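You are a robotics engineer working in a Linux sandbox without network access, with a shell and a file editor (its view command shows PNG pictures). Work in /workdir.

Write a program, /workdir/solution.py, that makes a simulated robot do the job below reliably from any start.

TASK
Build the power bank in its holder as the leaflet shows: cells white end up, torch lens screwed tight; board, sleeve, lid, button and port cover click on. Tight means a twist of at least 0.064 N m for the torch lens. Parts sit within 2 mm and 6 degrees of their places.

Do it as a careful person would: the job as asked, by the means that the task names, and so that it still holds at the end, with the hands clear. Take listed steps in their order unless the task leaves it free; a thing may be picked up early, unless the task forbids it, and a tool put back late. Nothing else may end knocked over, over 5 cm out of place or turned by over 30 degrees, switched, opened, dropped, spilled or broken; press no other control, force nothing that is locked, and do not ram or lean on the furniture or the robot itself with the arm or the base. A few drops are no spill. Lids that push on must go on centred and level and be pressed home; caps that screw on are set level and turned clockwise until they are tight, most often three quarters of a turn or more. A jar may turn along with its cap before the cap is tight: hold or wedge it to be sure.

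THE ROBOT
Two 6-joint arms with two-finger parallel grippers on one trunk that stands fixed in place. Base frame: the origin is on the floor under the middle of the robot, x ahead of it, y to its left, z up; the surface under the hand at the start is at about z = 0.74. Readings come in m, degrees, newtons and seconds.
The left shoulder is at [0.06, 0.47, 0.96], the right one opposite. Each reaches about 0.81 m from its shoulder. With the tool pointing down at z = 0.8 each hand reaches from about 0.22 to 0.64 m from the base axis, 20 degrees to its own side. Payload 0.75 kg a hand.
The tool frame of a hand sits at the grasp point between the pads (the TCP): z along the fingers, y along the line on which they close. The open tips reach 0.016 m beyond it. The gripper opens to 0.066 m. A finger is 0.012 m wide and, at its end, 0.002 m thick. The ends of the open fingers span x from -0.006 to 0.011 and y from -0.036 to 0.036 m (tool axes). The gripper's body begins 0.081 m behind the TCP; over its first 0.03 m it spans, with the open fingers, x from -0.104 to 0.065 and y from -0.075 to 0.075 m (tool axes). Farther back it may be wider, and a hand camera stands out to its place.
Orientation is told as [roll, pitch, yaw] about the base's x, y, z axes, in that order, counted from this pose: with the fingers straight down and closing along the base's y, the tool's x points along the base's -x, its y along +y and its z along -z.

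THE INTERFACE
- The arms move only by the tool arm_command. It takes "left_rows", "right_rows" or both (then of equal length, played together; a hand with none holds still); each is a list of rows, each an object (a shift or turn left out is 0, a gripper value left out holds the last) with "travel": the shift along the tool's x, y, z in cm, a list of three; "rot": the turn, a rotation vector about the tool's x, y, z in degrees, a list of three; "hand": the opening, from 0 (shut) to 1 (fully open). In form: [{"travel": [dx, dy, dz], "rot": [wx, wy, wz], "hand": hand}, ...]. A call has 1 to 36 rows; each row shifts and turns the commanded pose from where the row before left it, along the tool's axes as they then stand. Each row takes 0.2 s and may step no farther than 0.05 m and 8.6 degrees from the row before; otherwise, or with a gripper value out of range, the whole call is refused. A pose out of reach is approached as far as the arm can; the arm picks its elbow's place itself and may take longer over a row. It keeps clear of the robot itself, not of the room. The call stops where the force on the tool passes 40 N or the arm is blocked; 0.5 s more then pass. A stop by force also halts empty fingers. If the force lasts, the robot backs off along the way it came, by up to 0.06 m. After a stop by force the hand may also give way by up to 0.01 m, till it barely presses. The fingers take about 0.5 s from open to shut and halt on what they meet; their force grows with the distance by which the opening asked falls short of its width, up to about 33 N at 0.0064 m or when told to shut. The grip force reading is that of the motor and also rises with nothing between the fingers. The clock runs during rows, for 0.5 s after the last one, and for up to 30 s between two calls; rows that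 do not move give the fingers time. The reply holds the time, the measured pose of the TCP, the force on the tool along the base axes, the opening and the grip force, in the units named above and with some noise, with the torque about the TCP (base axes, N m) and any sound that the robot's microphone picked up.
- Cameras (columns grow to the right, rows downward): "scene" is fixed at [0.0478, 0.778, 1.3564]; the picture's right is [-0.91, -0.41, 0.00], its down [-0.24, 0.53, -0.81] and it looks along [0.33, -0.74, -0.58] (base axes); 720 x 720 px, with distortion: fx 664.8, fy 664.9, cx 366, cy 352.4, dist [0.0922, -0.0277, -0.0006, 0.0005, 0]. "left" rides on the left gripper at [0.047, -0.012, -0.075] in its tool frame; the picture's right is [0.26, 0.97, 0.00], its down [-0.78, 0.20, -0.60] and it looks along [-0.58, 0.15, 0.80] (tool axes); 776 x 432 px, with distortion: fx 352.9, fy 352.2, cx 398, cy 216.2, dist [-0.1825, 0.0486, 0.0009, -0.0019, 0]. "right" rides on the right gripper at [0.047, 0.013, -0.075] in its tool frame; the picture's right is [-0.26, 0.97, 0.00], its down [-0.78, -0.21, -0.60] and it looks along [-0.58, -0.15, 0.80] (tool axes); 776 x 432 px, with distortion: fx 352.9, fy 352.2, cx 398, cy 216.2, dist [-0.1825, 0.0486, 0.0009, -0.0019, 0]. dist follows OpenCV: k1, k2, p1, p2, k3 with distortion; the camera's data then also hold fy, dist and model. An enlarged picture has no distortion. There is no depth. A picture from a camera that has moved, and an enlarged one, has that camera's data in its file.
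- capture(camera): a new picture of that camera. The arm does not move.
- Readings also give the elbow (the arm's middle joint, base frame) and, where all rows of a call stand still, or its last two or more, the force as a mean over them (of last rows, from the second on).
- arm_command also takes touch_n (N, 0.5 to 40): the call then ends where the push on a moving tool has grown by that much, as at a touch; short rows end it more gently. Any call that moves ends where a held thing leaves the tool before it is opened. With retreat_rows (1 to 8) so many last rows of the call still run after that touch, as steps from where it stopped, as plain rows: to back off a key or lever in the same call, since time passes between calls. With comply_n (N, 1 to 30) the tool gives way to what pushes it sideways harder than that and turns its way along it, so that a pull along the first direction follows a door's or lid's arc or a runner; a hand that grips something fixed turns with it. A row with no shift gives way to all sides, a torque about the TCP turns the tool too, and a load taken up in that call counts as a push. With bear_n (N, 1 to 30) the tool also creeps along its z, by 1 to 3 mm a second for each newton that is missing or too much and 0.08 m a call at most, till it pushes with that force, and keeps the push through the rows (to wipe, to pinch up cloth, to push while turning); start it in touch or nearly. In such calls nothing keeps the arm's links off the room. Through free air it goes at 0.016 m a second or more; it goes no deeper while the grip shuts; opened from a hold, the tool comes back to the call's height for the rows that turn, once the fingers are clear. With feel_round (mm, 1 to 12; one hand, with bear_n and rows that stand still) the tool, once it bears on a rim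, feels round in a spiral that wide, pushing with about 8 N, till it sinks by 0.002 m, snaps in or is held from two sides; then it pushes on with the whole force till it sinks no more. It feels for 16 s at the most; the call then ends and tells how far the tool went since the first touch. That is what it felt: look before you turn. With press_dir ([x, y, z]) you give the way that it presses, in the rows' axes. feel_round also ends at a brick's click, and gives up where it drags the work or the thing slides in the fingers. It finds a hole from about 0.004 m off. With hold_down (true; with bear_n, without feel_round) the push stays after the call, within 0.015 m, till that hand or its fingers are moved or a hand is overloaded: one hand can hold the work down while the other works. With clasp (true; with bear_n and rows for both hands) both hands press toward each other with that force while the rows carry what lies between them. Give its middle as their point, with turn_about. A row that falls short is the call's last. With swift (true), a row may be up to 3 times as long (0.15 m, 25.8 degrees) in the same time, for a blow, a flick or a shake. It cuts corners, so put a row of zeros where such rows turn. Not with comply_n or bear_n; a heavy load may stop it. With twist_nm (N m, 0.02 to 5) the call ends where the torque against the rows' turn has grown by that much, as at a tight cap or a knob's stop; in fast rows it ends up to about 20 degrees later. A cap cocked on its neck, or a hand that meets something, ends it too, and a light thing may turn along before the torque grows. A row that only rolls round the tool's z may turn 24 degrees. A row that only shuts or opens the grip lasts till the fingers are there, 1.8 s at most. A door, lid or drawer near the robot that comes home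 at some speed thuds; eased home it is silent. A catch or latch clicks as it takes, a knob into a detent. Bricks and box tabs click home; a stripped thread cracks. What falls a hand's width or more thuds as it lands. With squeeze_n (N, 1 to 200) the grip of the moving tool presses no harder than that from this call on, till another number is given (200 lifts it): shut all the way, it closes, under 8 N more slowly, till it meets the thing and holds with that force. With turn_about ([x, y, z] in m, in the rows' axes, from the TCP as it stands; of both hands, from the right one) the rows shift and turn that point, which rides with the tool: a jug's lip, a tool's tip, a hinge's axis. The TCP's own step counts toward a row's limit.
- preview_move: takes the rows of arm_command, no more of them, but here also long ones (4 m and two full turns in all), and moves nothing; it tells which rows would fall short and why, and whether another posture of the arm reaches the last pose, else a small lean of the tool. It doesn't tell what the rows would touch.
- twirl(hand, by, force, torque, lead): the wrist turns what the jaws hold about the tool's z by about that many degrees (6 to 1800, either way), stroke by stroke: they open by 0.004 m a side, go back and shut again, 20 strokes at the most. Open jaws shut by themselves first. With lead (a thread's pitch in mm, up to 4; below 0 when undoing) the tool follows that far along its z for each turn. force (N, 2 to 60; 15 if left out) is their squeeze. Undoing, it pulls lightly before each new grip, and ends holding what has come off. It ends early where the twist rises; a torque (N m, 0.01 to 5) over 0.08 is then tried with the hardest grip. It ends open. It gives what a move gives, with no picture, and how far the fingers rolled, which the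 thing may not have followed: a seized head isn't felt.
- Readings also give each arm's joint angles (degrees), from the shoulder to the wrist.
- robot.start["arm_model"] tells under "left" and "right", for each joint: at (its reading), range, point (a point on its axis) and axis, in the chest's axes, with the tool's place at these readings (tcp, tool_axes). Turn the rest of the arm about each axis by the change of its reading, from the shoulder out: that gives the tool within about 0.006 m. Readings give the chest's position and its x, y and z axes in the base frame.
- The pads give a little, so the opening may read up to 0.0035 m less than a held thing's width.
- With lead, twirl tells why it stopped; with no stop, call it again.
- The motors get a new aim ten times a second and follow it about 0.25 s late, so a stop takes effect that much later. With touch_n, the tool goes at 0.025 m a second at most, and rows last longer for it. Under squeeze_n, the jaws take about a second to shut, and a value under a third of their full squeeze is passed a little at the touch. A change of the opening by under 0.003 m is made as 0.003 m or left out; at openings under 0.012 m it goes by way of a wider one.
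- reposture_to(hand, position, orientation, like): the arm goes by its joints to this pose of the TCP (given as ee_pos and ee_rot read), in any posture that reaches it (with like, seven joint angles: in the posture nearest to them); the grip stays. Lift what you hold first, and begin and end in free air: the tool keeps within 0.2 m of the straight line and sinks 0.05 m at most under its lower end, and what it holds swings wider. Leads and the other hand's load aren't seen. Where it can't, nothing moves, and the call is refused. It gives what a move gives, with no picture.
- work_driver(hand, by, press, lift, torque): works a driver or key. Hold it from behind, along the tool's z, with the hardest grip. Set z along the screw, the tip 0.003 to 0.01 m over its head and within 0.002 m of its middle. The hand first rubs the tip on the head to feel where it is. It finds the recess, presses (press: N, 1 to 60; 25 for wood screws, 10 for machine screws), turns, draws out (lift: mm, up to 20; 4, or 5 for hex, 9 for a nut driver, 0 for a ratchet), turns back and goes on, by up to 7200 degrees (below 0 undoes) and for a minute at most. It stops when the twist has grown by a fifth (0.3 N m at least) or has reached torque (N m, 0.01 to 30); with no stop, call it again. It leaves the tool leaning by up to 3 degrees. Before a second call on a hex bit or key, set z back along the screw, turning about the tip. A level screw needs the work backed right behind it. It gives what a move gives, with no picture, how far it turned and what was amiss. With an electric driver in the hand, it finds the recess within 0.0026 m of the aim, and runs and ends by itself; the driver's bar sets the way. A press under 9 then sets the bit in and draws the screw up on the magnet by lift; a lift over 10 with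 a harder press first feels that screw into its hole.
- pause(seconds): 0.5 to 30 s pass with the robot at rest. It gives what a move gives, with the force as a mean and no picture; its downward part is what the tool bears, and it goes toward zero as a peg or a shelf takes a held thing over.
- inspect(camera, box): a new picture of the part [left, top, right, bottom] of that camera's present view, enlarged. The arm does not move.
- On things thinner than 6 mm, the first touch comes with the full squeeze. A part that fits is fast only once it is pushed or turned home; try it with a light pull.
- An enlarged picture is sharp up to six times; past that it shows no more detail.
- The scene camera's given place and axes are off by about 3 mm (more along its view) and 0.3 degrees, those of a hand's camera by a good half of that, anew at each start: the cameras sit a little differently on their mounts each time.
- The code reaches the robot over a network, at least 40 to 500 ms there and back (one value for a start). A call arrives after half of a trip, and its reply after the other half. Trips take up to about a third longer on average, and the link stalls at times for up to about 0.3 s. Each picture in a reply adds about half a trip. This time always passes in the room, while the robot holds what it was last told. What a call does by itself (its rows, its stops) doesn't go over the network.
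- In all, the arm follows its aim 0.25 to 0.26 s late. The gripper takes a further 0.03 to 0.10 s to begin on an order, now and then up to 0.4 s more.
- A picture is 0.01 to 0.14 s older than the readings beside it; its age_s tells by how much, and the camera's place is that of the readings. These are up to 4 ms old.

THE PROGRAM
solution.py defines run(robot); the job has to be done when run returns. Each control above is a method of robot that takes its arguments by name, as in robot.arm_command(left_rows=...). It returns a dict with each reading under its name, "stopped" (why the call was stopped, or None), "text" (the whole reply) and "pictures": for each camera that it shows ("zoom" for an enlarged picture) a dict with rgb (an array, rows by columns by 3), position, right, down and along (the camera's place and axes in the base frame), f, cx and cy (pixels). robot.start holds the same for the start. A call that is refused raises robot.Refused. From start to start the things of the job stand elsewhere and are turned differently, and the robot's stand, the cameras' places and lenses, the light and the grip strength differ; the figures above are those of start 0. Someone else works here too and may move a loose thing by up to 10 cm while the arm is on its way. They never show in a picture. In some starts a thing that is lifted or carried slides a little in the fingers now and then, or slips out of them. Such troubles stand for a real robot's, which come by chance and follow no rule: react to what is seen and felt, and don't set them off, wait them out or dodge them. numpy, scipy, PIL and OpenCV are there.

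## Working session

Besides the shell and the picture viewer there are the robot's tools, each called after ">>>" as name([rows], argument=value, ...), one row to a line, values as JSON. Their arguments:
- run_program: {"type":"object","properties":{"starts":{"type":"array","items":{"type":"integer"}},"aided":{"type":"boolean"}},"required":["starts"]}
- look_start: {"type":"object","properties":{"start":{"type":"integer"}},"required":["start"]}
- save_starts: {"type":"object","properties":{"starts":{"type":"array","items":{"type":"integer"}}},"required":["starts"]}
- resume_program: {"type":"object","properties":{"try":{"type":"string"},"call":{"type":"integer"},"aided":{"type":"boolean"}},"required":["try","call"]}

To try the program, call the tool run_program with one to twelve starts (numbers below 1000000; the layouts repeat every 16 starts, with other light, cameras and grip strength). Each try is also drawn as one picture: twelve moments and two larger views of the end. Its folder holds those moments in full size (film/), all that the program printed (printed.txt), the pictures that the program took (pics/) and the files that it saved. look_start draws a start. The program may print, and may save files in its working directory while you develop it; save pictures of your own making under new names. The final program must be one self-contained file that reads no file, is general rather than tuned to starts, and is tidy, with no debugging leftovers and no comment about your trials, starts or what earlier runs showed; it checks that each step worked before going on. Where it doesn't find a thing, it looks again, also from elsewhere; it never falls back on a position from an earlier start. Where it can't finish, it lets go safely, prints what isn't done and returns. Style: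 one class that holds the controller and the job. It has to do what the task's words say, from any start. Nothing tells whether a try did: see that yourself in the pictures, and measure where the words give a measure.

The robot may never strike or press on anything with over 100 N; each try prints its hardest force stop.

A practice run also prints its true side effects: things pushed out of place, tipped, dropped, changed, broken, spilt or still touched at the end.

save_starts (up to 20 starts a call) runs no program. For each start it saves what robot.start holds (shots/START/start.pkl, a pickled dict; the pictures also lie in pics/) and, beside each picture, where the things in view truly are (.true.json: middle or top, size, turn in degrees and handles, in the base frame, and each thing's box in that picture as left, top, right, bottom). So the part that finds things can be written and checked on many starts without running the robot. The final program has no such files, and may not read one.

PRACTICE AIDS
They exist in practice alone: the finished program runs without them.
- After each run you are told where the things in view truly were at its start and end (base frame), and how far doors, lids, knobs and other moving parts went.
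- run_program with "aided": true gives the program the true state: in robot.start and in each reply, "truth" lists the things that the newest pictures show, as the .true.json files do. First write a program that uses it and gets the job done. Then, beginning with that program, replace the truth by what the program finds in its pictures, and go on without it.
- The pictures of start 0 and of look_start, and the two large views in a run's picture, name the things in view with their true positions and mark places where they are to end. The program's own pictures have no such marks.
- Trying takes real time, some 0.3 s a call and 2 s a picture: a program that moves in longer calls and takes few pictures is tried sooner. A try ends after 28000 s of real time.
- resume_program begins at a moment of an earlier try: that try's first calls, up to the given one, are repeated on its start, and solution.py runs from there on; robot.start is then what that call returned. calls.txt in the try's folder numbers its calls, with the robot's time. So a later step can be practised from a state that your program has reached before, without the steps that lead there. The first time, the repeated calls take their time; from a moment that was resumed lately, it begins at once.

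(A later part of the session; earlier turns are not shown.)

```bash
cd /workdir; sed -n 301,560p src/f_main.py
```

```text
        """The tool's pose at which the camera sees a target from a place, clear of the fingers."""
        sight = unit(np.subtract(target, eye))
        right = unit(np.cross((1, 0, 0), sight))
        camera = pose(np.c_[right, np.cross(sight, right), sight] @ rot_x(-above_axis), eye)
        return camera @ inverse(arm.mount)

    def view_from(self, arm, goal):
        if min(goal[2, 3], self.tool(arm)[2, 3]) > TABLE + 0.2:
            self.slide(arm, goal, 0.03, opening=FULL_OPENING)
        else:
            self.travel(arm, goal, FULL_OPENING)
        return self.look(arm)

    def survey(self, kinds, offset=0.0):
        """Looks over the whole bench with both hands' cameras."""
        views = []
        for arm in self.arms:
            self.make_room(arm)
            side = np.sign(arm.shoulder[1])
            goals = [self.vantage(arm, (0.22 + 0.3 * (x - 0.24), side * (y + offset), 1.09), (x + offset, side * (y + offset), TABLE))
                     for y, xs in SURVEY for x in xs]
            own = [self.view_from(arm, self.in_reach(arm, goal)) for goal in goals]
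            arm.wood = wood_colour(own) if arm.wood is None else arm.wood
            for view in own:
                view.wood = arm.wood
            views += own
        for kind in kinds:
            self.discover(views, kind)
        for view in views:
            self.place_view(view)
            self.chart(view)
        return views

    def chart(self, view):
        """Notes where a picture shows the bare table."""
        self.bare |= from_above(view, "wood", 0) > 0.6

    def look_round(self, place):
        """Pictures of a place from as far apart as the nearer arm can take them."""
        arm = min(self.arms, key=lambda a: np.linalg.norm(a.shoulder - place))
        self.make_room(arm)
        solids = self.solids() + self.fixtures
        stands = []
        for zenith in np.array([45, 30, 15]) * DEG:
            for azimuth in np.arange(12) * 30 * DEG:
                side = rot_z(azimuth) @ rot_y(zenith) @ UP
                T = self.vantage(arm, place + side * 0.25 / np.cos(zenith) ** 0.5, place, 15 * DEG)
                if self.stance_cost(arm, T, FULL_OPENING, solids, 0) < np.inf and self.gaps(T, FULL_OPENING, solids).min() > 5:
                    stands.append((side, T))
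        chosen = stands[:1]
        while len(chosen) < min(5, len(stands)):
            chosen.append(min(stands, key=lambda stand: max(stand[0] @ side for side, _ in chosen)))
        return [self.view_from(arm, T) for _, T in sorted(chosen, key=lambda stand: stand[0][1])]

    def stray_green(self, views, points):
        """How far the pictures agree (-1 to 1) that something green, which the map hasn't, is at each point."""
        solids = self.solids()
        green = [solid for thing in self.things if thing.kind in ("cell", "board") for solid in placed_solids(thing, 1.5 * MM)]
        votes, voters = np.zeros(len(points)), np.ones(len(points))
        for view in views:
            self.place_view(view)
            eye, pixels = view.pose[:3, 3], project(view, points)
            rows = np.flatnonzero(in_picture(view, pixels))
            rows = rows[~out_of_sight(view, points[rows], solids) & ~blocked(2 * points[rows] - eye, eye, green)]
            votes[rows] += 2 * sample(colour_match(view, "green"), pixels[rows]) - 1
            voters[rows] += 1
        return votes / voters

    def discover_fallen(self, views, near):
        """Adds to the map a cell that lies or leans near a place; tells whether there is one."""
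        origin = np.r_[near[:2], TABLE]
        score, middle, axis = best_rod(self.stray_green(views, ROOM.reshape(-1, 3) + origin).reshape(ROOM.shape[:3]))
        ends = [pose(pointing(way), origin + middle) @ pose(None, (0, 0, -0.0325)) for way in (axis, -axis)]
        if score < 0.15 or not any(self.adopt("cell", end, spread_of(4, 7), view, views) for view in views for end in ends):
            return False
        cell = self.things[-1]
        ends, others = (cell.pose, cell.pose @ UPENDED), self.solids([cell])
        for view in views:
            self.place_view(view)
        signs = [[white - WHITE_END for view in views if (white := whiteness(view, end, others)) is not None] for end in ends]
        cell.pose = ends[np.argmax([max(each, default=0.05 * end[2, 2]) for each, end in zip(signs, ends)])]
        self.forget(cell.slot, spread_of(2.5, 3))
        return True

    def search_round(self, kind, near):
        """Looks for a thing that the map hasn't round a pose; tells whether it was found."""
        views = self.look_round(middle_of(kind, near))
        return (self.discover(views, kind) or (kind == "cell" and self.discover_fallen(views, near[:3, 3]))
                or any(self.adopt(kind, near, spread, view, views) for spread in DROPS for view in views))

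    def search(self, kind, near=None):
        """Finds a thing that the map hasn't: round a pose first, then all over the bench."""
        missing = self.missing(kind)
        if near is not None and self.search_round(kind, near):
            return
        for offset in (0.04, -0.04):
            views = self.survey([kind], offset)
            if kind == "cell" and self.missing(kind) == missing:
                places = PLAN[::2, ::2]
                green = [self.stray_green(views, raised(places.reshape(-1, 2), TABLE + z)) for z in (0.009, 0.026)]
                best = uniform_filter(np.max(green, axis=0).reshape(places.shape[:2]), 5).argmax()
                self.search_round(kind, flat_pose(*places.reshape(-1, 2)[best], TABLE))
            if self.missing(kind) < missing:
                return
        raise LookupError(f"the {kind} is nowhere to be seen")

    # ------------------------------------------------------------ moving

    def send(self, arm, aims, opening=None, **options):
        """Commands the arm through poses as it reads them; tells whether it was stopped."""
        steps = [arm.aim]
        for T in aims:
            steps += between(steps[-1], drawn_in(arm.shoulder, T), 0.045, 8 * DEG)
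        stopped = False
        for first in range(1, len(steps), 36):
            rows = []
            for T in steps[first:first + 36]:
                step, arm.aim = inverse(arm.aim) @ T, T
                rows.append({"travel": (100 * step[:3, 3]).tolist(), "rot": (rotation_vector(step[:3, :3]) / DEG).tolist()})
            if opening is not None:
                rows[0]["hand"] = float(np.clip(opening / FULL_OPENING, 0, 1))
            if self.call("arm_command", **{arm.name + "_rows": rows}, **options)["stopped"]:
                stopped = True
                self.anchor(arm)
                break
        if arm.held:
            arm.held.pose = self.tool(arm) @ arm.held.in_hand
            if opening is None and self.reply[arm.name + "_width"] < arm.grip.width - 0.005:
                raise RuntimeError(f"the {self.detach(arm).kind} left the fingers")
        return stopped

    def joints(self, arm):
        return joints_for(arm.shoulder, self.reading(arm))

    def aim_for(self, arm, q, drive=0.0):
        """The command that brings the joints to q, each driven against its friction one way or the other (-1 to 1)."""
        droop, friction = looseness(arm.shoulder, q)
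        return nudged(forward(arm.shoulder, q + drive * friction - droop)[0], arm.trim)

    def anchor(self, arm):
        """Sets the arm's command, which some controls leave unknown, to where the arm stands."""
        arm.aim = drawn_in(arm.shoulder, self.aim_for(arm, self.joints(arm)))
        try:
            self.call("reposture_to", hand=arm.name, position=arm.aim[:3, 3].tolist(), orientation=read_angles(arm.aim),
                      like=self.reply[arm.name + "_joint angles"])
        except self.robot.Refused:
            arm.aim = self.reading(arm)

    def follow(self, arm, path, opening=None, **options):
        """Moves the tool along true poses, leading each joint by what its friction holds it back."""
        q, drive, aims = self.joints(arm), np.zeros(6), []
        for T in path:
            step = self.joints_at(arm, T) - q
            q = q + step
            drive = np.clip(drive + 8 * step / looseness(arm.shoulder, q)[1], -1, 1)
            aims.append(self.aim_for(arm, q, drive))
        return self.send(arm, aims + aims[-1:], opening, **options)

    def slide(self, arm, goal, step=0.012, **options):
        return self.follow(arm, between(self.tool(arm), goal, step, 5 * DEG), **options)

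    def miss(self, arm, goal, point):
        """The twist from the tool to its goal, told about a point in the tool's axes."""
        return difference(goal @ pose(None, point), self.tool(arm) @ pose(None, point))

    def tap(self, arm, goal, point, depth=0.0, lift=0.005):
        """Comes down on a pose, or so much past it, by the shoulder alone, which repeats far better than a move of all joints."""
        q = self.joints_at(arm, goal)
        rate = jacobian(arm.shoulder, q, apply(goal, point))[2, 1]
        high, low = (q + SHOULDER * height / rate for height in (lift, -depth))
        self.send(arm, [self.aim_for(arm, high, -SHOULDER)] * 2
                  + [self.aim_for(arm, low + share * (high - low), SHOULDER) for share in (1, 0.5, 0, 0)])

    def correct(self, arm, miss, point):
        """Makes later commands at this place allow for a part of a miss; the rest is chance."""
        tool = self.tool(arm)
        arm.misses += 1
        arm.trim = np.clip(arm.trim + max(1 / (arm.misses + 0.8), 0.3) * lever(apply(tool, point), tool[:3, 3]) @ miss, -MOST_TRIM, MOST_TRIM)

    def steer(self, arm, goal, slack, point=TIP_MIDDLE, tries=6):
        """Brings the tool to its goal in free air, within the slack (mm level, mm up, degrees of tilt and of turn)."""
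        for _ in range(tries):
            self.tap(arm, goal, point)
            miss = self.miss(arm, goal, point)
            self.correct(arm, miss, point)
            if np.abs(miss / slack_scale(slack)).max() < 1:
                return True
        return False

    def outline_points(self, arm, opening):
        points = [finger_points(opening), BODY_POINTS]
        if arm.held:
            points.append(apply(arm.held.in_hand, hull_points(arm.held.kind)))
        return np.vstack(points)

    def way(self, arm, start, goal, pull=0.0):
        """Poses on the straight line to a goal, turning as the joints do; pull bows the line toward the robot."""
        a, b = (joints_for(arm.shoulder, T) for T in (start, goal))
        count = int(max(np.abs(b - a).sum() / (9 * DEG), np.linalg.norm(difference(start, goal)[:3]) / 0.03)) + 1
        return [self.in_reach(arm, pose(forward(arm.shoulder, a + share * (b - a))[0][:3, :3],
                                        (1 - share) * start[:3, 3] + share * goal[:3, 3] - (pull * np.sin(np.pi * share), 0, 0)))
                for share in np.linspace(0, 1, count + 1)]

    def route(self, arm, goal):
        """A way to the goal that goes up, across above everything, and down."""
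        start = self.tool(arm)
        points = self.outline_points(arm, FULL_OPENING)
        solids = self.solids([arm.held]) + self.fixtures
        best = (-np.inf, None)
        for rise in np.arange(0, 0.16, 0.02):
            for pull in (0, 0.05):
                ends = []
                for T in (start, goal):
                    height = max(start[2, 3], goal[2, 3], TABLE + 0.085 - (apply(T, points)[:, 2].min() - T[2, 3])) + rise
                    ends.append(self.in_reach(arm, shifted(T, (0, 0, height - T[2, 3]))))
                across = self.way(arm, *ends, pull)
                swept = np.vstack([apply(T, points) for T in across])
                margin = min(clearance(swept, solids), swept[:, 2].min() - TABLE - 0.05)
                if margin > best[0] + 0.002:
                    best = (margin, across)
                if best[0] > 0.02:
                    break
            if best[0] > 0.02:
                break
        across = best[1]
        return between(start, across[0], 0.025, 8 * DEG) + across + across[-1:] + between(across[-1], goal, 0.02, 8 * DEG)

    def travel(self, arm, goal, opening=None):
        arm.trim, arm.misses = np.zeros(6), 0
        return self.follow(arm, self.route(arm, goal), opening)

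    def park(self, arm):
        side = np.sign(arm.shoulder[1])
        rest = pose(rot_z(-side * 30 * DEG) @ DOWN, arm.shoulder + (0.26, -side * 0.06, 0.03))
        if np.linalg.norm(difference(rest, self.tool(arm))[:3]) > 0.03:
            self.travel(arm, rest)

    def make_room(self, arm):
        for other in self.arms:
            if other is not arm:
                self.park(other)

    def set_fingers(self, arm, opening, **options):
        return self.send(arm, [arm.aim] * 3, opening, **options)

    def rise(self, arm, height, step=0.012):
        self.slide(arm, self.in_reach(arm, shifted(self.tool(arm), height * UP)), step)
```

```bash
cd /workdir; sed -n 1,290p src/g_job.py
```

```text
    # ------------------------------------------------------------ planning

    def gaps(self, T, opening, solids):
        """How far the fingers and the gripper's body stay from the solids and the table, as shares of what they need."""
        fingers, body = apply(T, finger_points(opening)), apply(T, BODY_POINTS)
        return np.array([min(clearance(fingers, solids), fingers[:, 2].min() - TABLE + 0.005) / 0.0015,
                         min(clearance(body, solids), body[:, 2].min() - TABLE) / 0.006])

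    def stance_cost(self, arm, T, opening, solids, rise):
        """What it costs to stand at T and rise from there; infinite where the arm can't or would touch something."""
        q = joints_for(arm.shoulder, T)
        if wrist_of(T)[0] < 0.2 or abs(q[3]) > 75 * DEG or not 12 * DEG < q[4] < 118 * DEG or abs(q[5]) > 167 * DEG:
            return np.inf
        spare = min(self.spare(arm, T), self.spare(arm, shifted(T, rise * UP)))
        if spare < SPARE or (gaps := self.gaps(T, opening, solids)).min() < 1:
            return np.inf
        return reach_cost(spare) + np.sum(3 / gaps ** 2) + 0.1 * q[5] ** 2 + (T[2, 1] / 0.2) ** 2

    def obstacles(self, near, *leave_out):
        return self.solids(leave_out, near[:3, 3], 0.22) + self.fixtures

    def stances(self, arm, part, task=None, ignore=()):
        """For each grip, the cost and pose of the best stance where a task lets go of the part, or else where it stands."""
        where, rise = part.pose, 0.02
        if task:
            where, rise = shifted(self.canted(task), max(task.leave, 0) * UP), task.top + 0.008 - max(task.leave, 0)
        solids = self.obstacles(where, part, *ignore)
        found = []
        for grip, holds in zip(grips_of(part.kind), holds_of(part.kind)):
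            tools = where @ holds
            tools = tools[(spare_reach(arm.shoulder, wrist_of(tools)) > 0) & upright_enough(tools[:, 2])]
            if task and task.base and not grip.precise:
                tools = []
            costs = [self.stance_cost(arm, T, grip.opening, solids, rise) for T in tools]
            found.append((min(costs), tools[np.argmin(costs)]) if costs else (np.inf, None))
        return found

    def best_carry(self, arm, part, task, starts, ends):
        """The cheapest grip with which one arm takes the part from the one set of stances to the other."""
        grips = grips_of(part.kind)
        costs = [grip.cost + start[0] + end[0] + 1.5 * sum(c.arm is arm and c.grip is grip for c in self.failures)
                 for grip, start, end in zip(grips, starts, ends)]
        best = int(np.argmin(costs))
        return Record(cost=costs[best], arm=arm, part=part, task=task, grip=grips[best], pick=starts[best][1], place=ends[best][1])

    def free_spots(self, part):
        """The poses in which a part could be put on the bare table, in the middle of the bench."""
        length, width, height = KINDS[part.kind].size
        if KINDS[part.kind].turns != ROUND:
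            return self.free_places(part, length, width, np.arange(0, 360 / KINDS[part.kind].turns, 15))
        spots = self.free_places(part, length + 10, width + 10, [0])
        if part.kind == "cell" and fallen(part):
            spots += [spot @ LYING for spot in self.free_places(part, height + 10, width + 25, np.arange(0, 360, 30))]
        return spots

    def free_places(self, part, length, width, yaws):
        front = self.all_of("holder")[0].pose[0, 3] - 0.21
        rim = raised(oblong(length + 16, width + 16, -0.8, step=8)[0], 0) * MM
        area = np.vstack([rim * share for share in (1, 0.65, 0.3)])
        spots = np.array([flat_pose(x, y, TABLE, yaw * DEG)
                          for x in front + np.arange(0.03, 0.3, 0.02) for y in np.arange(-0.34, 0.41, 0.02) for yaw in yaws])
        cells = np.round((np.einsum("sij,pj->spi", spots[:, :2, :3], area) + spots[:, None, :2, 3] - PLAN[0, 0]) / PLAN_STEP).astype(int)
        return [spot for spot in spots[self.bare[cells[..., 0], cells[..., 1]].all(1)]
                if clearance(apply(spot, area) + 0.005 * UP, self.solids([part], spot[:3, 3], 0.09) + self.fixtures) > 0.002]

    def relay(self, part, starts, ends=None, limit=np.inf, ignore=(), keep_clear=None):
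        """The first half of the cheapest way by a stop on the table, with the cost of the whole; None if it passes the limit."""
        best, spots, grips, holds = None, np.array(self.free_spots(part)), grips_of(part.kind), holds_of(part.kind)
        if not len(spots):
            return None
        ends = ends or [[(0.0, None)] * len(grips)] * 2
        wrists = np.einsum("sij,gtj->sgti", spots[:, :3, :3], wrist_of(holds)) + spots[:, None, None, :3, 3]
        usable = upright_enough(np.einsum("sj,gtjk->sgtk", spots[:, 2, :3], holds[..., :3, :3])) & (wrists[..., 0] > 0.2)
        reach = [reach_cost(np.where(usable, spare_reach(arm.shoulder, wrists), 0).max(-1) - 0.005) + [grip.cost for grip in grips]
                 for arm in self.arms]
        first, second = (np.array([(r + [cost for cost, _ in each]).min(1) for r, each in zip(reach, stances)]) for stances in (starts, ends))
        hopes = first.min(0) + second.min(0) + RELAY_COST
        if keep_clear is not None:
            hopes[np.linalg.norm(spots[:, None, :2, 3] - keep_clear[:, :2], axis=-1).min(1) < KINDS[part.kind].size[0] * MM / 2 + 0.03] = np.inf
        for tried in range(40):
            index = hopes.argmin()
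            if hopes[index] + 1 >= limit or (best and tried >= 10):
                break
            giver, taker = first[:, index].argmin(), second[:, index].argmin()
            task = Record(base=None, offset=spots[index], **vars(RECIPES["table"]))
            there = {k: self.stances(self.arms[k], part, task, ignore) for k in {giver, taker}}
            carry = self.best_carry(self.arms[giver], part, task, starts[giver], there[giver])
            carry.then = self.best_carry(self.arms[taker], part, task, there[taker], ends[taker])
            carry.cost += RELAY_COST + carry.then.cost
            if carry.cost < limit:
                best, limit = carry, carry.cost
            alike = (spots[:, :3, :3] * spots[index, :3, :3]).sum((1, 2)) > 2.8
            hopes[alike & (np.linalg.norm(spots[:, :2, 3] - spots[index, :2, 3], axis=1) < 0.03)] = np.inf
        return best

    def cheapest(self, part, task, ignore=()):
        """The best first carry toward a part's place, direct or by a stop on the table."""
        starts = [self.stances(arm, part, None, ignore) for arm in self.arms]
        ends = [self.stances(arm, part, task, ignore) for arm in self.arms]
        direct = min((self.best_carry(arm, part, task, *pair) for arm, *pair in zip(self.arms, starts, ends)), key=lambda c: c.cost)
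        direct.then = direct
        if direct.cost < RELAY_COST + 1:
            return direct
        carry = self.relay(part, starts, ends, direct.cost, ignore) or direct
        if carry.cost == np.inf and part.kind == "cell" and fallen(part):
            anywhere = [[(0.0 if grip.precise else np.inf, None) for grip in grips_of(part.kind)]] * 2
            return self.relay(part, starts, anywhere, np.inf, ignore) or direct
        return carry

    def plan(self, part, task):
        """The next carry that helps a part to its place: of the part itself, or of one that stands in its way; None if there is none."""
        carries = [self.cheapest(part, Record(**vars(task) | {"cant": cant * DEG})) for cant in task.cants]
        carry = carries[np.argmin([each.cost + 0.6 * cant for each, cant in zip(carries, task.cants)])]
        if carry.cost < np.inf:
            return carry
        loose = [thing for thing in self.things if thing.kind not in ("holder", "rack") and not thing.built and thing is not part]
        wish = self.cheapest(part, task, loose)
        if wish.cost < np.inf:
            needs = [(T, each.grip.opening) for T, each in ((wish.pick, wish), (wish.then.place, wish.then)) if T is not None]
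            keep_clear = np.vstack([apply(T, np.vstack([finger_points(opening), BODY_POINTS])) for T, opening in needs])
            gaps = [min(self.gaps(T, opening, placed_solids(thing)).min() for T, opening in needs) for thing in loose]
            for thing in [loose[k] for k in np.argsort(gaps) if gaps[k] < 1]:
                if carry := self.relay(thing, [self.stances(arm, thing) for arm in self.arms], keep_clear=keep_clear):
                    return carry
        return None

    # ------------------------------------------------------------ picking

    def attach(self, arm, part, grip):
        part.in_hand = inverse(self.tool(arm)) @ part.pose
        part.in_hand[1, 3] -= apply(part.in_hand, grip.middle)[1]
        arm.held, arm.grip = part, grip
        self.forget(part.slot, spread_of((1.5, 1, 1.5), (1.5, 3, 2)))

    def detach(self, arm):
        part = arm.held
        part.in_hand = arm.held = None
        self.forget(part.slot, DROPS[0])
        return part

    def approach(self, arm, goal, opening=None):
        """Goes to a pose by way of a look from above it; goal gives that pose as the map has it."""
        self.make_room(arm)
        room = TABLE + 0.085 - apply(goal(), self.outline_points(arm, FULL_OPENING))[:, 2].min()
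        self.travel(arm, self.in_reach(arm, shifted(goal(), max(room, 0) * UP)), opening)
        self.look(arm)
        if room > 0.01:
            self.slide(arm, goal())
            self.look(arm)

    def confirm(self, arm, thing):
        """Makes sure that the last picture showed a thing, looking again from a little higher if it didn't."""
        if not (thing.seen and thing.seen.good):
            self.rise(arm, 0.02)
            self.look(arm)
        if not (thing.seen and thing.seen.good):
            raise RuntimeError(f"the {thing.kind} isn't where it should be")

    def rehearse(self, carry):
        """Looks at a part's place with the empty hand, as the part will hide it."""
        solids = self.obstacles(carry.place)
        for back in np.arange(0.01, 0.1, 0.005):
            T = shifted(carry.place, back * (UP - carry.place[:3, 2]) / 2)
            if self.gaps(T, FULL_OPENING, solids)[0] > 7:
                break
        hold = inverse(self.goal(carry.task)) @ T
        self.approach(carry.arm, lambda: self.goal(carry.task) @ hold, FULL_OPENING)

    def grasp(self, arm, part, grip, goal, **options):
        """Shuts the fingers on a part at a pose of the tool."""
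        slack = (1.7, grip.leeway, 1.3, 1.8)
        if not self.steer(arm, goal, slack, tries=12) and np.abs(self.miss(arm, goal, TIP_MIDDLE) / slack_scale(slack)).max() > 3:
            raise RuntimeError(f"the fingers don't get round the {part.kind}")
        self.set_fingers(arm, 0, **options)
        if abs(self.reply[arm.name + "_width"] + 0.0012 - grip.width) > 0.003:
            self.set_fingers(arm, grip.opening, squeeze_n=200)
            raise RuntimeError(f"the fingers missed the {part.kind}")
        self.attach(arm, part, grip)

    def pick(self, carry):
        arm, part = carry.arm, carry.part
        hold = inverse(part.pose) @ carry.pick

        def above(height):
            return shifted(likest(part.kind, part.pose, hold, carry.pick), height * UP)

        self.approach(arm, lambda: above(0.035), carry.grip.opening)
        self.confirm(arm, part)
        self.slide(arm, above(0.006))
        self.look(arm)
        self.grasp(arm, part, carry.grip, above(0))
        self.rise(arm, 0.035)
        self.look(arm)
        self.confirm(arm, part)

    # ------------------------------------------------------------ placing

    def goal(self, task):
        """The pose at which a task's part is to end: level over its base, or as given on the table."""
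        if not task.base:
            return task.offset
        entry = task.base.pose @ shifted(task.offset, task.top * UP)
        return flat_pose(*(entry[:3, 3] - task.top * UP), yaw_of(entry))

    def canted(self, task):
        """A task's goal, tilted about the edge that is next to the robot."""
        return nudged(self.goal(task), np.array([0, 0, 0.022 * np.sin(task.cant), 0, -task.cant, 0]))

    def within(self, part, task, slack):
        """Whether a part stands at its goal within the slack."""
        miss = difference(part.pose, likest(part.kind, self.goal(task), np.eye(4), part.pose))
        return np.abs(miss / slack_scale(slack)).max() < 1

    def above(self, carry, height):
        """The tool's pose that holds the part so high over its goal."""
        return likest(carry.part.kind, shifted(self.canted(carry.task), height * UP), inverse(carry.part.in_hand), carry.place)

    def height(self, carry):
        """How far the part stands above its goal."""
        return carry.part.pose[2, 3] - self.canted(carry.task)[2, 3]

    def hover(self, carry, height):
        """Takes a look with the held part at a height above its goal."""
        self.slide(carry.arm, self.above(carry, height), 0.006)
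        self.look(carry.arm)

    def land(self, carry, height, attempt=0, depth=0.004):
        """Sets the held part down on what it meets at a height above its goal, farther round with each attempt; gives its miss."""
        arm, point = carry.arm, carry.part.in_hand[:3, 3]
        goal = shifted(self.above(carry, height), rot_z(2.4 * attempt)[:, 0] * 0.3 * MM * np.sqrt(max(attempt - 2, 0)))
        self.tap(arm, goal, point, depth)
        return self.miss(arm, goal, point) * LEVEL

    def lower(self, carry, to):
        """Lowers the held part step by step to a height above its goal; tells whether nothing stood in its way."""
        arm, point, stalls = carry.arm, carry.part.in_hand[:3, 3], 0
        while (height := self.height(carry)) > to + 0.002 and stalls < 2:
            goal = self.above(carry, max(height - 0.006, to - 0.002))
            self.slide(arm, goal, 0.003)
            stalls = stalls + 1 if self.height(carry) > height - 0.002 else 0
            if not stalls:
                self.correct(arm, self.miss(arm, goal, point), point)
        return stalls < 2

    def enter(self, carry, rim, depth):
        """Works the held part past a rim and on down to a depth, both as heights above its goal."""
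        for attempt in range(36):
            if attempt % 6 == 0:
                self.hover(carry, rim + 0.006)
            miss = self.land(carry, rim, attempt)
            if self.height(carry) > rim - SUNK:
                self.correct(carry.arm, miss, carry.part.in_hand[:3, 3])
            elif self.lower(carry, depth):
                return
            else:
                self.hover(carry, rim + 0.006)
        raise RuntimeError(f"the {carry.part.kind} doesn't go in")

    def centre(self, carry, height):
        """Sets the held part down again and again till it stands right over its goal."""
        for attempt in range(30):
            if attempt % 6 == 0:
                self.hover(carry, height + 0.006)
            miss = self.land(carry, height)
            if np.abs(miss / slack_scale(carry.task.slack)).max() < 1 + attempt / 20:
                return
            self.correct(carry.arm, miss, carry.part.in_hand[:3, 3])
        raise RuntimeError(f"the {carry.part.kind} can't be centred")

    def engage(self, carry, beside, inside):
        """Sets the held part down again and again till it is in a close fit, and pushes it home if it snaps."""
        arm, task, pushed = carry.arm, carry.task, True
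        for attempt in range(30):
            if pushed or attempt % 5 == 0:
                self.hover(carry, beside + 0.006)
            point, gate = carry.part.in_hand[:3, 3], (beside + inside) / 2 + min(attempt, 14) * 0.1 * MM
            miss = self.land(carry, beside, max(attempt - 4, 0), 0.006)
            off = np.abs(miss / slack_scale(task.slack)).max()
            pushed = off < 1.2 and self.height(carry) > gate
            if pushed:
                self.push(arm, 9, point)
            if off < 3.5 and self.height(carry) < gate:
                pushed = True
                self.push(arm, task.force, point)
                if not task.force or self.height(carry) < inside + (0.5 + 0.1 * attempt) * MM:
                    return
            if self.snapped:
                return
            self.correct(arm, miss, point)
        raise RuntimeError(f"the {carry.part.kind} doesn't go on")
```

```bash
cd /workdir; sed -n 291,560p src/g_job.py; cat dev/harness.py dev/cap.py
```

```text
    def push(self, arm, force, point):
        """Presses straight down on a point, harder step by step, till something snaps in or the point slides aside."""
        q, start = self.joints(arm), apply(self.tool(arm), point)
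        strain = jacobian(arm.shoulder, q, apply(self.reading(arm), point))[:3].T @ -UP / STIFFNESS
        for level in np.arange(force % 6 + 6, force + 1, 6):
            drive = np.clip(2 * level * strain / looseness(arm.shoulder, q)[1], -1, 1) * (1 - SHOULDER / 2)
            if (self.snapped or self.send(arm, [self.aim_for(arm, q + level * strain, drive)] * 3)
                    or np.linalg.norm((apply(self.tool(arm), point) - start)[:2]) > 0.003):
                break
        self.send(arm, [self.aim_for(arm, self.joints(arm))] * 2)
        for thing in self.things:
            if thing.built:
                self.loosen(thing, spread_of(0.3, 0.3))

    def place(self, carry):
        """Brings the held part to its goal and lets go of it."""
        arm, part, task = carry.arm, carry.part, carry.task
        self.approach(arm, lambda: self.above(carry, task.top + 0.015))
        self.confirm(arm, part)
        for rim, depth in zip(task.rims, [rim + 0.005 for rim in task.rims[1:]] + [task.leave if task.seat is None else task.seat[0] + 0.005]):
            self.enter(carry, rim, depth)
        if task.seat is not None and task.seat[0] > task.seat[1]:
            self.engage(carry, *task.seat)
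        elif task.seat is not None:
            self.centre(carry, task.seat[0])
        elif not task.rims:
            self.hover(carry, task.leave + 0.004)
            self.steer(arm, self.above(carry, task.leave), task.slack, part.in_hand[:3, 3], 20)
        self.release(arm, task, 0.03)
        self.look(arm)
        if part.kind != "cell" or not task.base:
            self.confirm(arm, part)

    def release(self, arm, task, rise):
        """Lets go and rises; the map then has the part at its goal, about as surely as what it stands on."""
        self.set_fingers(arm, arm.grip.opening - 0.002, squeeze_n=200)
        part = self.detach(arm)
        part.pose = self.goal(task)
        self.forget(part.slot, 0)
        if task.base:
            L = lever(task.base.pose[:3, 3], part.pose[:3, 3])
            self.spread[part.slot, :] = L @ self.spread[task.base.slot, :]
            self.spread[:, part.slot] = self.spread[:, task.base.slot] @ L.T
        self.loosen(part, spread_of((1.5, 1.5, 2), (1.5, 1.5, 1.5)))
        self.rise(arm, rise)

    # ------------------------------------------------------------ finishing off

    def touch(self, part, spot):
        """Sets shut fingertips down on a spot of a part; gives the arm, and the point of its tool that touches."""
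        solids = self.obstacles(part.pose, part)

        def point(R):
            return TIP_MIDDLE - (TIP_HALF_WIDTH * np.clip(R[2, 0] / 0.1, -1, 1), 0, 0)

        def above(R, height):
            return pose(R, apply(part.pose, spot) + height * UP - R @ point(R))

        options = [(self.stance_cost(arm, above(R, 0.002), 0, solids, 0.02) + (lean / 16) ** 2, arm, R) for arm in self.arms
                   for lean in LEANS for R in [rot_z(yaw * DEG) @ DOWN @ rot_y(lean * DEG) for yaw in range(0, 360, 15)]]
        cost, arm, R = min(options, key=lambda option: option[0])
        if cost == np.inf:
            raise RuntimeError(f"no hand can touch the {part.kind}")
        self.approach(arm, lambda: above(R, 0.025), 0.03)
        self.slide(arm, above(R, 0.01), 0.006, opening=0)
        self.steer(arm, above(R, 0.005), (1, 1.5, 2, 3), point(R))
        self.tap(arm, above(R, 0), point(R), depth=0.004)
        return arm, point(R)

    def look_again(self, arm, part):
        """Lifts the fingertips off a part and sees where that now stands."""
        self.rise(arm, 0.03)
        self.set_fingers(arm, 0.05)
        self.loosen(part, spread_of((1.5, 1.5, 3), (3, 3, 1.5)))
        self.look(arm)
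        self.confirm(arm, part)

    def press(self, part, task):
        """Presses a part home with the shut fingers."""
        arm, point = self.touch(part, task.spot)
        self.push(arm, task.force, point)
        self.look_again(arm, part)

    def drag(self, part, spot, by):
        """Draws a part along under the shut fingers."""
        arm, _ = self.touch(part, spot)
        self.slide(arm, shifted(self.tool(arm), by - 0.005 * UP), 0.002)
        self.look_again(arm, part)

    def coax(self, part, task):
        """Draws a plate off the rim on which it has caught, by the spot that is farthest from its place."""
        goal = likest(part.kind, self.goal(task), np.eye(4), part.pose)
        spots = grid_points((0, -32, 32), (0, -9, 9), KINDS[part.kind].size[2])
        misses = apply(goal, spots) - apply(part.pose, spots)
        worst = np.argmax(np.linalg.norm(misses, axis=1) - 0.03 * np.linalg.norm(spots, axis=1))
        downhill = part.pose[:3, 2] * (1, 1, 0)
        self.drag(part, spots[worst], misses[worst] * (1.5, 1.5, 0) + 0.006 * downhill / max(np.linalg.norm(downhill), 0.05))

    def best_stroke(self, part):
        """The arm, the grip and the pose to begin at, for the longest stroke that turns a round part."""
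        solids = self.obstacles(part.pose, part)
        strokes = []
        for arm in self.arms:
            for grip, holds in zip(grips_of(part.kind), holds_of(part.kind)):
                tools = flat_pose(*part.pose[:3, 3]) @ holds[::-1]
                costs = np.array([self.stance_cost(arm, T, grip.opening, solids, 0.008) for T in tools])
                for first, T in enumerate(tools):
                    worst = np.maximum.accumulate(np.roll(costs, -first)[:9])
                    strokes.append((min(worst[1:] + grip.cost - np.arange(8) * 1.5), arm, grip, T))
        return min(strokes, key=lambda stroke: stroke[0])[1:]

    def stroke(self, arm, task):
        """Turns the held part clockwise as far as the arm can; gives the angle, and whether the twist ended it."""
        part, start, axis = arm.held, self.tool(arm), self.goal(task)[:3, 3]
        solids = self.obstacles(part.pose, part)
        centred = likest(part.kind, flat_pose(*axis[:2], part.pose[2, 3]), inverse(part.in_hand), start)
        path = []
        for angle in np.arange(1, 25) * -5 * DEG:
            T = pose(None, axis) @ flat_pose(0, 0, 0, angle) @ pose(None, -axis) @ centred
            if path and self.stance_cost(arm, shifted(T, 0.003 * UP), arm.grip.opening, solids, 0.005) == np.inf:
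                break
            path.append(shifted(T, -0.002 * UP))
        stopped = self.follow(arm, path, twist_nm=TWIST)
        return -difference(self.tool(arm), start)[5], stopped

    def screw(self, part, task):
        """Turns a part on its neck, stroke by stroke, till the twist stops two strokes in a row; tells whether it did."""
        arm, grip, start = self.best_stroke(part)
        hold = inverse(flat_pose(*part.pose[:3, 3])) @ start

        def above(height):
            goal = self.goal(task)[:3, 3]
            return flat_pose(*goal[:2], goal[2] + np.clip(part.pose[2, 3] - goal[2], 0, task.seat[1]) + height) @ hold

        self.approach(arm, lambda: above(0.02), grip.opening)
        turned, stops = 0.0, 0
        for _ in range(40):
            self.grasp(arm, part, grip, above(0), squeeze_n=SCREW_SQUEEZE * max(1, turned / (900 * DEG)))
            angle, stopped = self.stroke(arm, task)
            self.release(arm, task, 0.02)
            turned, stops = turned + angle, stops + 1 if stopped else 0
            if stops >= 2 and angle < 30 * DEG:
                return True
            self.follow(arm, self.way(arm, self.tool(arm), above(0.02)), grip.opening)
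            self.look(arm)
            if turned > 1600 * DEG or not self.within(part, task, ON_SEAT):
                break
        return False

    def secure(self, part, task):
        """Finishes off a part if it stands at its place; tells whether it is now as it should be."""
        if part.kind == "lens":
            return self.within(part, task, ON_SEAT) and self.screw(part, task)
        if task.force:
            for _ in range(2):
                if not self.snapped and task.spot is not None and self.within(part, task, ON_SEAT):
                    self.press(part, task)
            return self.snapped and self.within(part, task, NEAR)
        for _ in range(6):
            if part.kind == "blue" and self.within(part, task, NEAR) and not self.within(part, task, HOME):
                self.coax(part, task)
        return self.within(part, task, CELL_HOME if part.kind == "cell" else HOME)

    # ------------------------------------------------------------ the job

    def free_hands(self):
        """Puts what a hand still holds on the table, and lifts both hands clear."""
        for arm in self.arms:
            try:
                if part := arm.held:
                    self.rise(arm, max(TABLE + 0.115 - part.pose[2, 3], 0.01), 0.006)
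                    starts = [[(0.0 if other is arm and grip is arm.grip else np.inf, None) for grip in grips_of(part.kind)] for other in self.arms]
                    if carry := self.relay(part, starts):
                        self.place(carry)
            except RuntimeError as trouble:
                print(f"While putting it aside: {trouble}.")
            if arm.held:
                self.slide(arm, shifted(self.tool(arm), self.settled(arm.held)[:3, 3] - arm.held.pose[:3, 3]), 0.006, opening=0)
                self.set_fingers(arm, arm.grip.opening, squeeze_n=200)
                self.detach(arm)
            if self.tool(arm)[2, 3] < TABLE + 0.15:
                self.rise(arm, 0.035)

    def settled(self, part):
        """Where a part would come to rest if it sank straight down."""
        points, solids, drop = apply(part.pose, hull_points(part.kind)), self.solids([part]), 0.0
        while points[:, 2].min() - drop > TABLE + MM and clearance(points - drop * UP, solids) > -0.5 * MM:
            drop += MM
        return shifted(part.pose, -drop * UP)

    def loose_parts(self, kind, task):
        """The parts of a kind that are still to be fitted, the nearest first and those that have fallen beside the holder last."""
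        while all(thing.built for thing in self.all_of(kind)):
            self.search(kind)
        goal = self.goal(task)[:3, 3]

        def order(thing):
            distance = np.linalg.norm((middle_of(kind, thing.pose) - goal)[:2])
            return fallen(thing) and distance > 0.07, distance

        return sorted((thing for thing in self.all_of(kind) if not thing.built), key=order)

    def install(self, kind, base, at):
        """Takes one step after another, by where the map has the part, till that is in its place."""
        task = Record(base=self.all_of(base)[0], offset=pose(None, np.array(at) * MM), **vars(RECIPES[kind]))
        self.snapped, self.failures, rehearsed, troubles = False, [], kind == "cell", 0
        for _ in range(20):
            parts = self.loose_parts(kind, task)
            part, carry = parts[0], None
            try:
                self.watched = [part, task.base]
                if self.secure(part, task):
                    part.built = True
                    return
                carry = next(filter(None, (self.plan(each, task) for each in parts)), None)
                if not carry:
                    raise RuntimeError(f"no hand can bring the {kind} to its place")
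                part = carry.part
                self.watched = [part, task.base]
                if carry.task.base and not rehearsed:
                    self.rehearse(carry)
                    rehearsed = True
                else:
                    self.pick(carry)
                    self.snapped = False
                    self.place(carry)
            except RuntimeError as trouble:
                print(f"Trying again: {trouble}.")
                self.failures += [carry] if carry else []
                self.free_hands()
                if (troubles := troubles + 1) > 5:
                    break
                self.remove(part)
                self.search(part.kind, self.settled(part))
        raise LookupError(f"the {kind} couldn't be fitted")

    def build(self):
        steps = list(STEPS)
        try:
            for arm in self.arms:
                self.anchor(arm)
            self.survey(SIGNS)
            if self.missing("holder"):
                self.search("holder")
            holder = self.all_of("holder")[0]
            holder.pose = holder.pose @ flat_pose(0, 0, 0, np.pi * (holder.pose[1, 0] > 0))
            while steps:
                self.install(*steps[0])
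                self.cover_up(steps.pop(0)[0])
            print("The power bank is built.")
        except LookupError as trouble:
            print(f"Giving up: {trouble}. Not fitted: {', '.join(step[0] for step in steps)}.")
            self.free_hands()
        for arm in self.arms:
            self.park(arm)

    def cover_up(self, kind):
        """Drops from the map what the part that has just been fitted hides."""
        if kind == "sleeve":
            self.things = [thing for thing in self.things if not thing.built or thing.kind == "sleeve"]
        elif kind == "lid":
            sleeve = self.all_of("sleeve")[0]
            sleeve.shape = [piece for piece in sleeve.shape if piece.kind == "solid"]


def run(robot):
    Builder(robot).build()

import pickle,time,os,json,traceback
np.set_printoptions(suppress=True,precision=2,linewidth=200)
U6=np.r_[[1000]*3,[1/DEG]*3]
LOG=[None]
def say(*a):
    if LOG[0] is None: LOG[0]=open('log.txt','w')
    LOG[0].write(' '.join(map(str,a))+'\n'); LOG[0].flush()
_print=print
def print(*a):
    say('PRINT',*a); _print(*a)
    if 'Giving' in a[0] and ('index' in a[0] or "'" not in a[0][:0] and not any(w in a[0] for w in('nowhere','fitted. Not'))): say(traceback.format_exc())
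def fmt(v): return '['+' '.join('%.1f'%x for x in v)+']'
def fp(T):
    if tilt_of(T)>0.4: return fmt(T[:3,3]*1000)+' axis '+str(T[:3,2])
    return fmt(np.r_[T[:3,3]*1000,rotation_vector(T[:3,:3]@rot_z(-yaw_of(T)))[:2]/DEG,yaw_of(T)/DEG])
CAP=[1e9]
class Proxy:
    def __init__(s,robot,n=0): s.r=robot; s.start=robot.start; s.n=n; s.Refused=robot.Refused; s.tape=open('tape.pkl','wb'); s.keep('start',{},robot.start)
    def keep(s,name,kw,r):
        r=dict(r); r['pictures']={k:{a:b for a,b in p.items() if a!='rgb'} for k,p in r.get('pictures',{}).items()}
        pickle.dump((s.n,name,kw,r),s.tape); s.tape.flush()
    def __getattr__(s,name):
        def call(**kw):
            try: r=getattr(s.r,name)(**kw)
            except s.Refused as e: say('   ! refused',name,e); raise
            s.n+=1; s.keep(name,kw,r)
            if r.get('t',0)>CAP[0]: raise TimeoutError('cap')
            extra=[l[:110] for l in r.get('text','').split('\n') if l and not l.startswith(('left_','right_','chest','t:','left joints','right joints','stops so far'))]
            if extra and name not in('capture','inspect'): say('   !',s.n,extra)
            return r
        return call
def cpu(): return time.process_time()
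class Traced(Builder):
    def t(s): return '%d %.0fs'%(s.robot.n,s.reply['t'])
    def look(s,arm,*a,**k):
        v=super().look(arm,*a,**k)
        if s.things: say(s.t(),'look',arm.name[0],' '.join('%s%s:%d/%.2f/%.0f'%(t.kind,'' if t.seen.good else '?',t.seen.count,t.seen.share,t.seen.surprise) for t in s.things if t.seen and (t is arm.held or any(t is w for w in s.watched) or t.seen.count>25 and (not t.seen.good or t.seen.surprise>15))),'hand'+fmt(difference(inverse(arm.held.in_hand),arm.held.in_hand0)*U6) if arm.held else '')
        s.snap(arm,v); return v
    def snap(s,arm,v):
        with open('views.pkl','ab') as f: pickle.dump((s.robot.n,arm.name,v.pose,s.reply[arm.name+'_width'],nudged(arm.mount,arm.error[MOUNT]),[(t.kind,t.pose,t.seen and t.seen.good,t is arm.held) for t in s.things]),f)
    def attach(s,arm,part,*a):
        super().attach(arm,part,*a); part.in_hand0=inverse(part.in_hand); say(s.t(),'attach',part.kind,'width %.1f'%(s.reply[arm.name+'_width']*1000),s.reply[arm.name+'_gripper_force'])
    def steer(s,arm,goal,slack,point=TIP_MIDDLE,*a,**k):
        s.watch=(goal,point); s.misses=[]
        try: r=super().steer(arm,goal,slack,point,*a,**k)
        finally: s.watch=None
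        say(s.t(),'steer',len(s.misses),' '.join(s.misses[-2:])); return r
    def correct(s,arm,miss,point):
        if s.watch: s.misses.append(fmt(miss*U6))
        super().correct(arm,miss,point)
    watch=None; carry=None; pushing=None
    def send(s,arm,*a,**k):
        r=super().send(arm,*a,**k); s.trace(arm); return r
    def trace(s,arm):
        if s.pushing is not None: say('    p',s.robot.n,fmt((apply(s.tool(arm),s.pushing[0])-s.pushing[1])*1000),'F',fmt(s.reply[arm.name+'_ft_force']))
        elif s.watch is None and s.carry is not None and arm.held is s.carry.part:
            D=inverse(s.canted(s.carry.task))@arm.held.pose
            if D[2,3]<s.carry.task.top+0.002 and np.hypot(*D[:2,3])<0.01: say('    f',s.robot.n,fp(D),'F',fmt(s.reply[arm.name+'_ft_force']))
    def push(s,arm,force,point):
        s.pushing=(point,apply(s.tool(arm),point)); say('   push',force)
        try: super().push(arm,force,point)
        finally: s.pushing=None
    def plan(s,part,task):
        c0=cpu(); c=s.carry=super().plan(part,task)
        if not c: say(s.t(),'PLAN',part.kind,fp(part.pose),'NONE cpu %.1f'%(cpu()-c0)); s.checkpoint('none%d'%s.robot.n); return c
        say(s.t(),'PLAN',c.part.kind,fp(c.part.pose),c.arm.name,'direct%s'%('/%.0f'%(c.task.cant/DEG) if c.task.cant else '') if c.task.base else 'relay '+fp(c.task.offset),'cost %.1f lean %.0f at'%(c.cost,c.grip.lean/DEG),fmt(c.grip.middle*1000),'cpu %.1f'%(cpu()-c0)); return c
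    def place(s,carry):
        s.carry=carry; part=carry.part; super().place(carry); say(s.t(),'REL',part.kind,fp(inverse(s.goal(carry.task))@part.pose),s.snapped*'snapped')
    def secure(s,part,task):
        n=s.robot.n; r=super().secure(part,task)
        if s.robot.n>n or r and task.force: say(s.t(),'SEC',part.kind,r,fp(inverse(s.goal(task))@part.pose))
        return r
    def drag(s,part,spot,by):
        say(s.t(),'DRAG',part.kind,fp(part.pose),fmt(spot*1000),fmt(by*1000)); super().drag(part,spot,by); say(s.t(),'  now',fp(part.pose))
    def stroke(s,arm,task):
        r=super().stroke(arm,task); say(s.t(),'stroke %.0f'%(r[0]/DEG),r[1],s.reply[arm.name+'_torque']); return r
    def survey(s,*a,**k):
        r=super().survey(*a,**k); say(s.t(),'SURVEY',' '.join('%s%s'%(t.kind,(t.pose[:2,3]*1000).round().astype(int)) for t in s.things),'MISSING',[k for k in SIGNS if s.missing(k)]); return r
    def search_round(s,kind,near):
        s.checkpoint('round%d'%s.robot.n); say(s.t(),'ROUND',kind,fp(near)); c0=cpu(); r=super().search_round(kind,near); say(s.t(),'FOUND' if r else 'NOT FOUND',fp(s.things[-1].pose) if r else '','cpu %.0f'%(cpu()-c0)); return r
    def discover_fallen(s,views,near):
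        r=super().discover_fallen(views,near)
        if r:
            c=s.things[-1]; say('  ends',[[None if (w:=whiteness(v,e,s.solids([c]))) is None else round(float(w),2) for v in views] for e in (c.pose,c.pose@UPENDED)])
        return r
    def install(s,kind,*a):
        s.checkpoint(kind); super().install(kind,*a)
    def checkpoint(s,name):
        d={k:v for k,v in s.__dict__.items() if k not in('robot','reply')}
        pickle.dump((s.robot.n,d,{k:v for k,v in s.reply.items() if k!='pictures'}),open('ck_%s.pkl'%name,'wb'))
    def report(s):
        for a in s.arms: say(a.name,'err',fmt(a.error[JOINTS]/DEG),fmt(a.error[BASE]*U6),fmt(a.error[DRIFT]*U6),fmt(a.error[MOUNT]*U6))
def run(robot):
    s=Traced(Proxy(robot))
    try: s.build()
    except Exception: say(traceback.format_exc()); _print('FAILED at',s.t())
    s.checkpoint('end'); s.report(); say(s.t(),'END cpu %.0f'%cpu())
CAP[0]=1900
```

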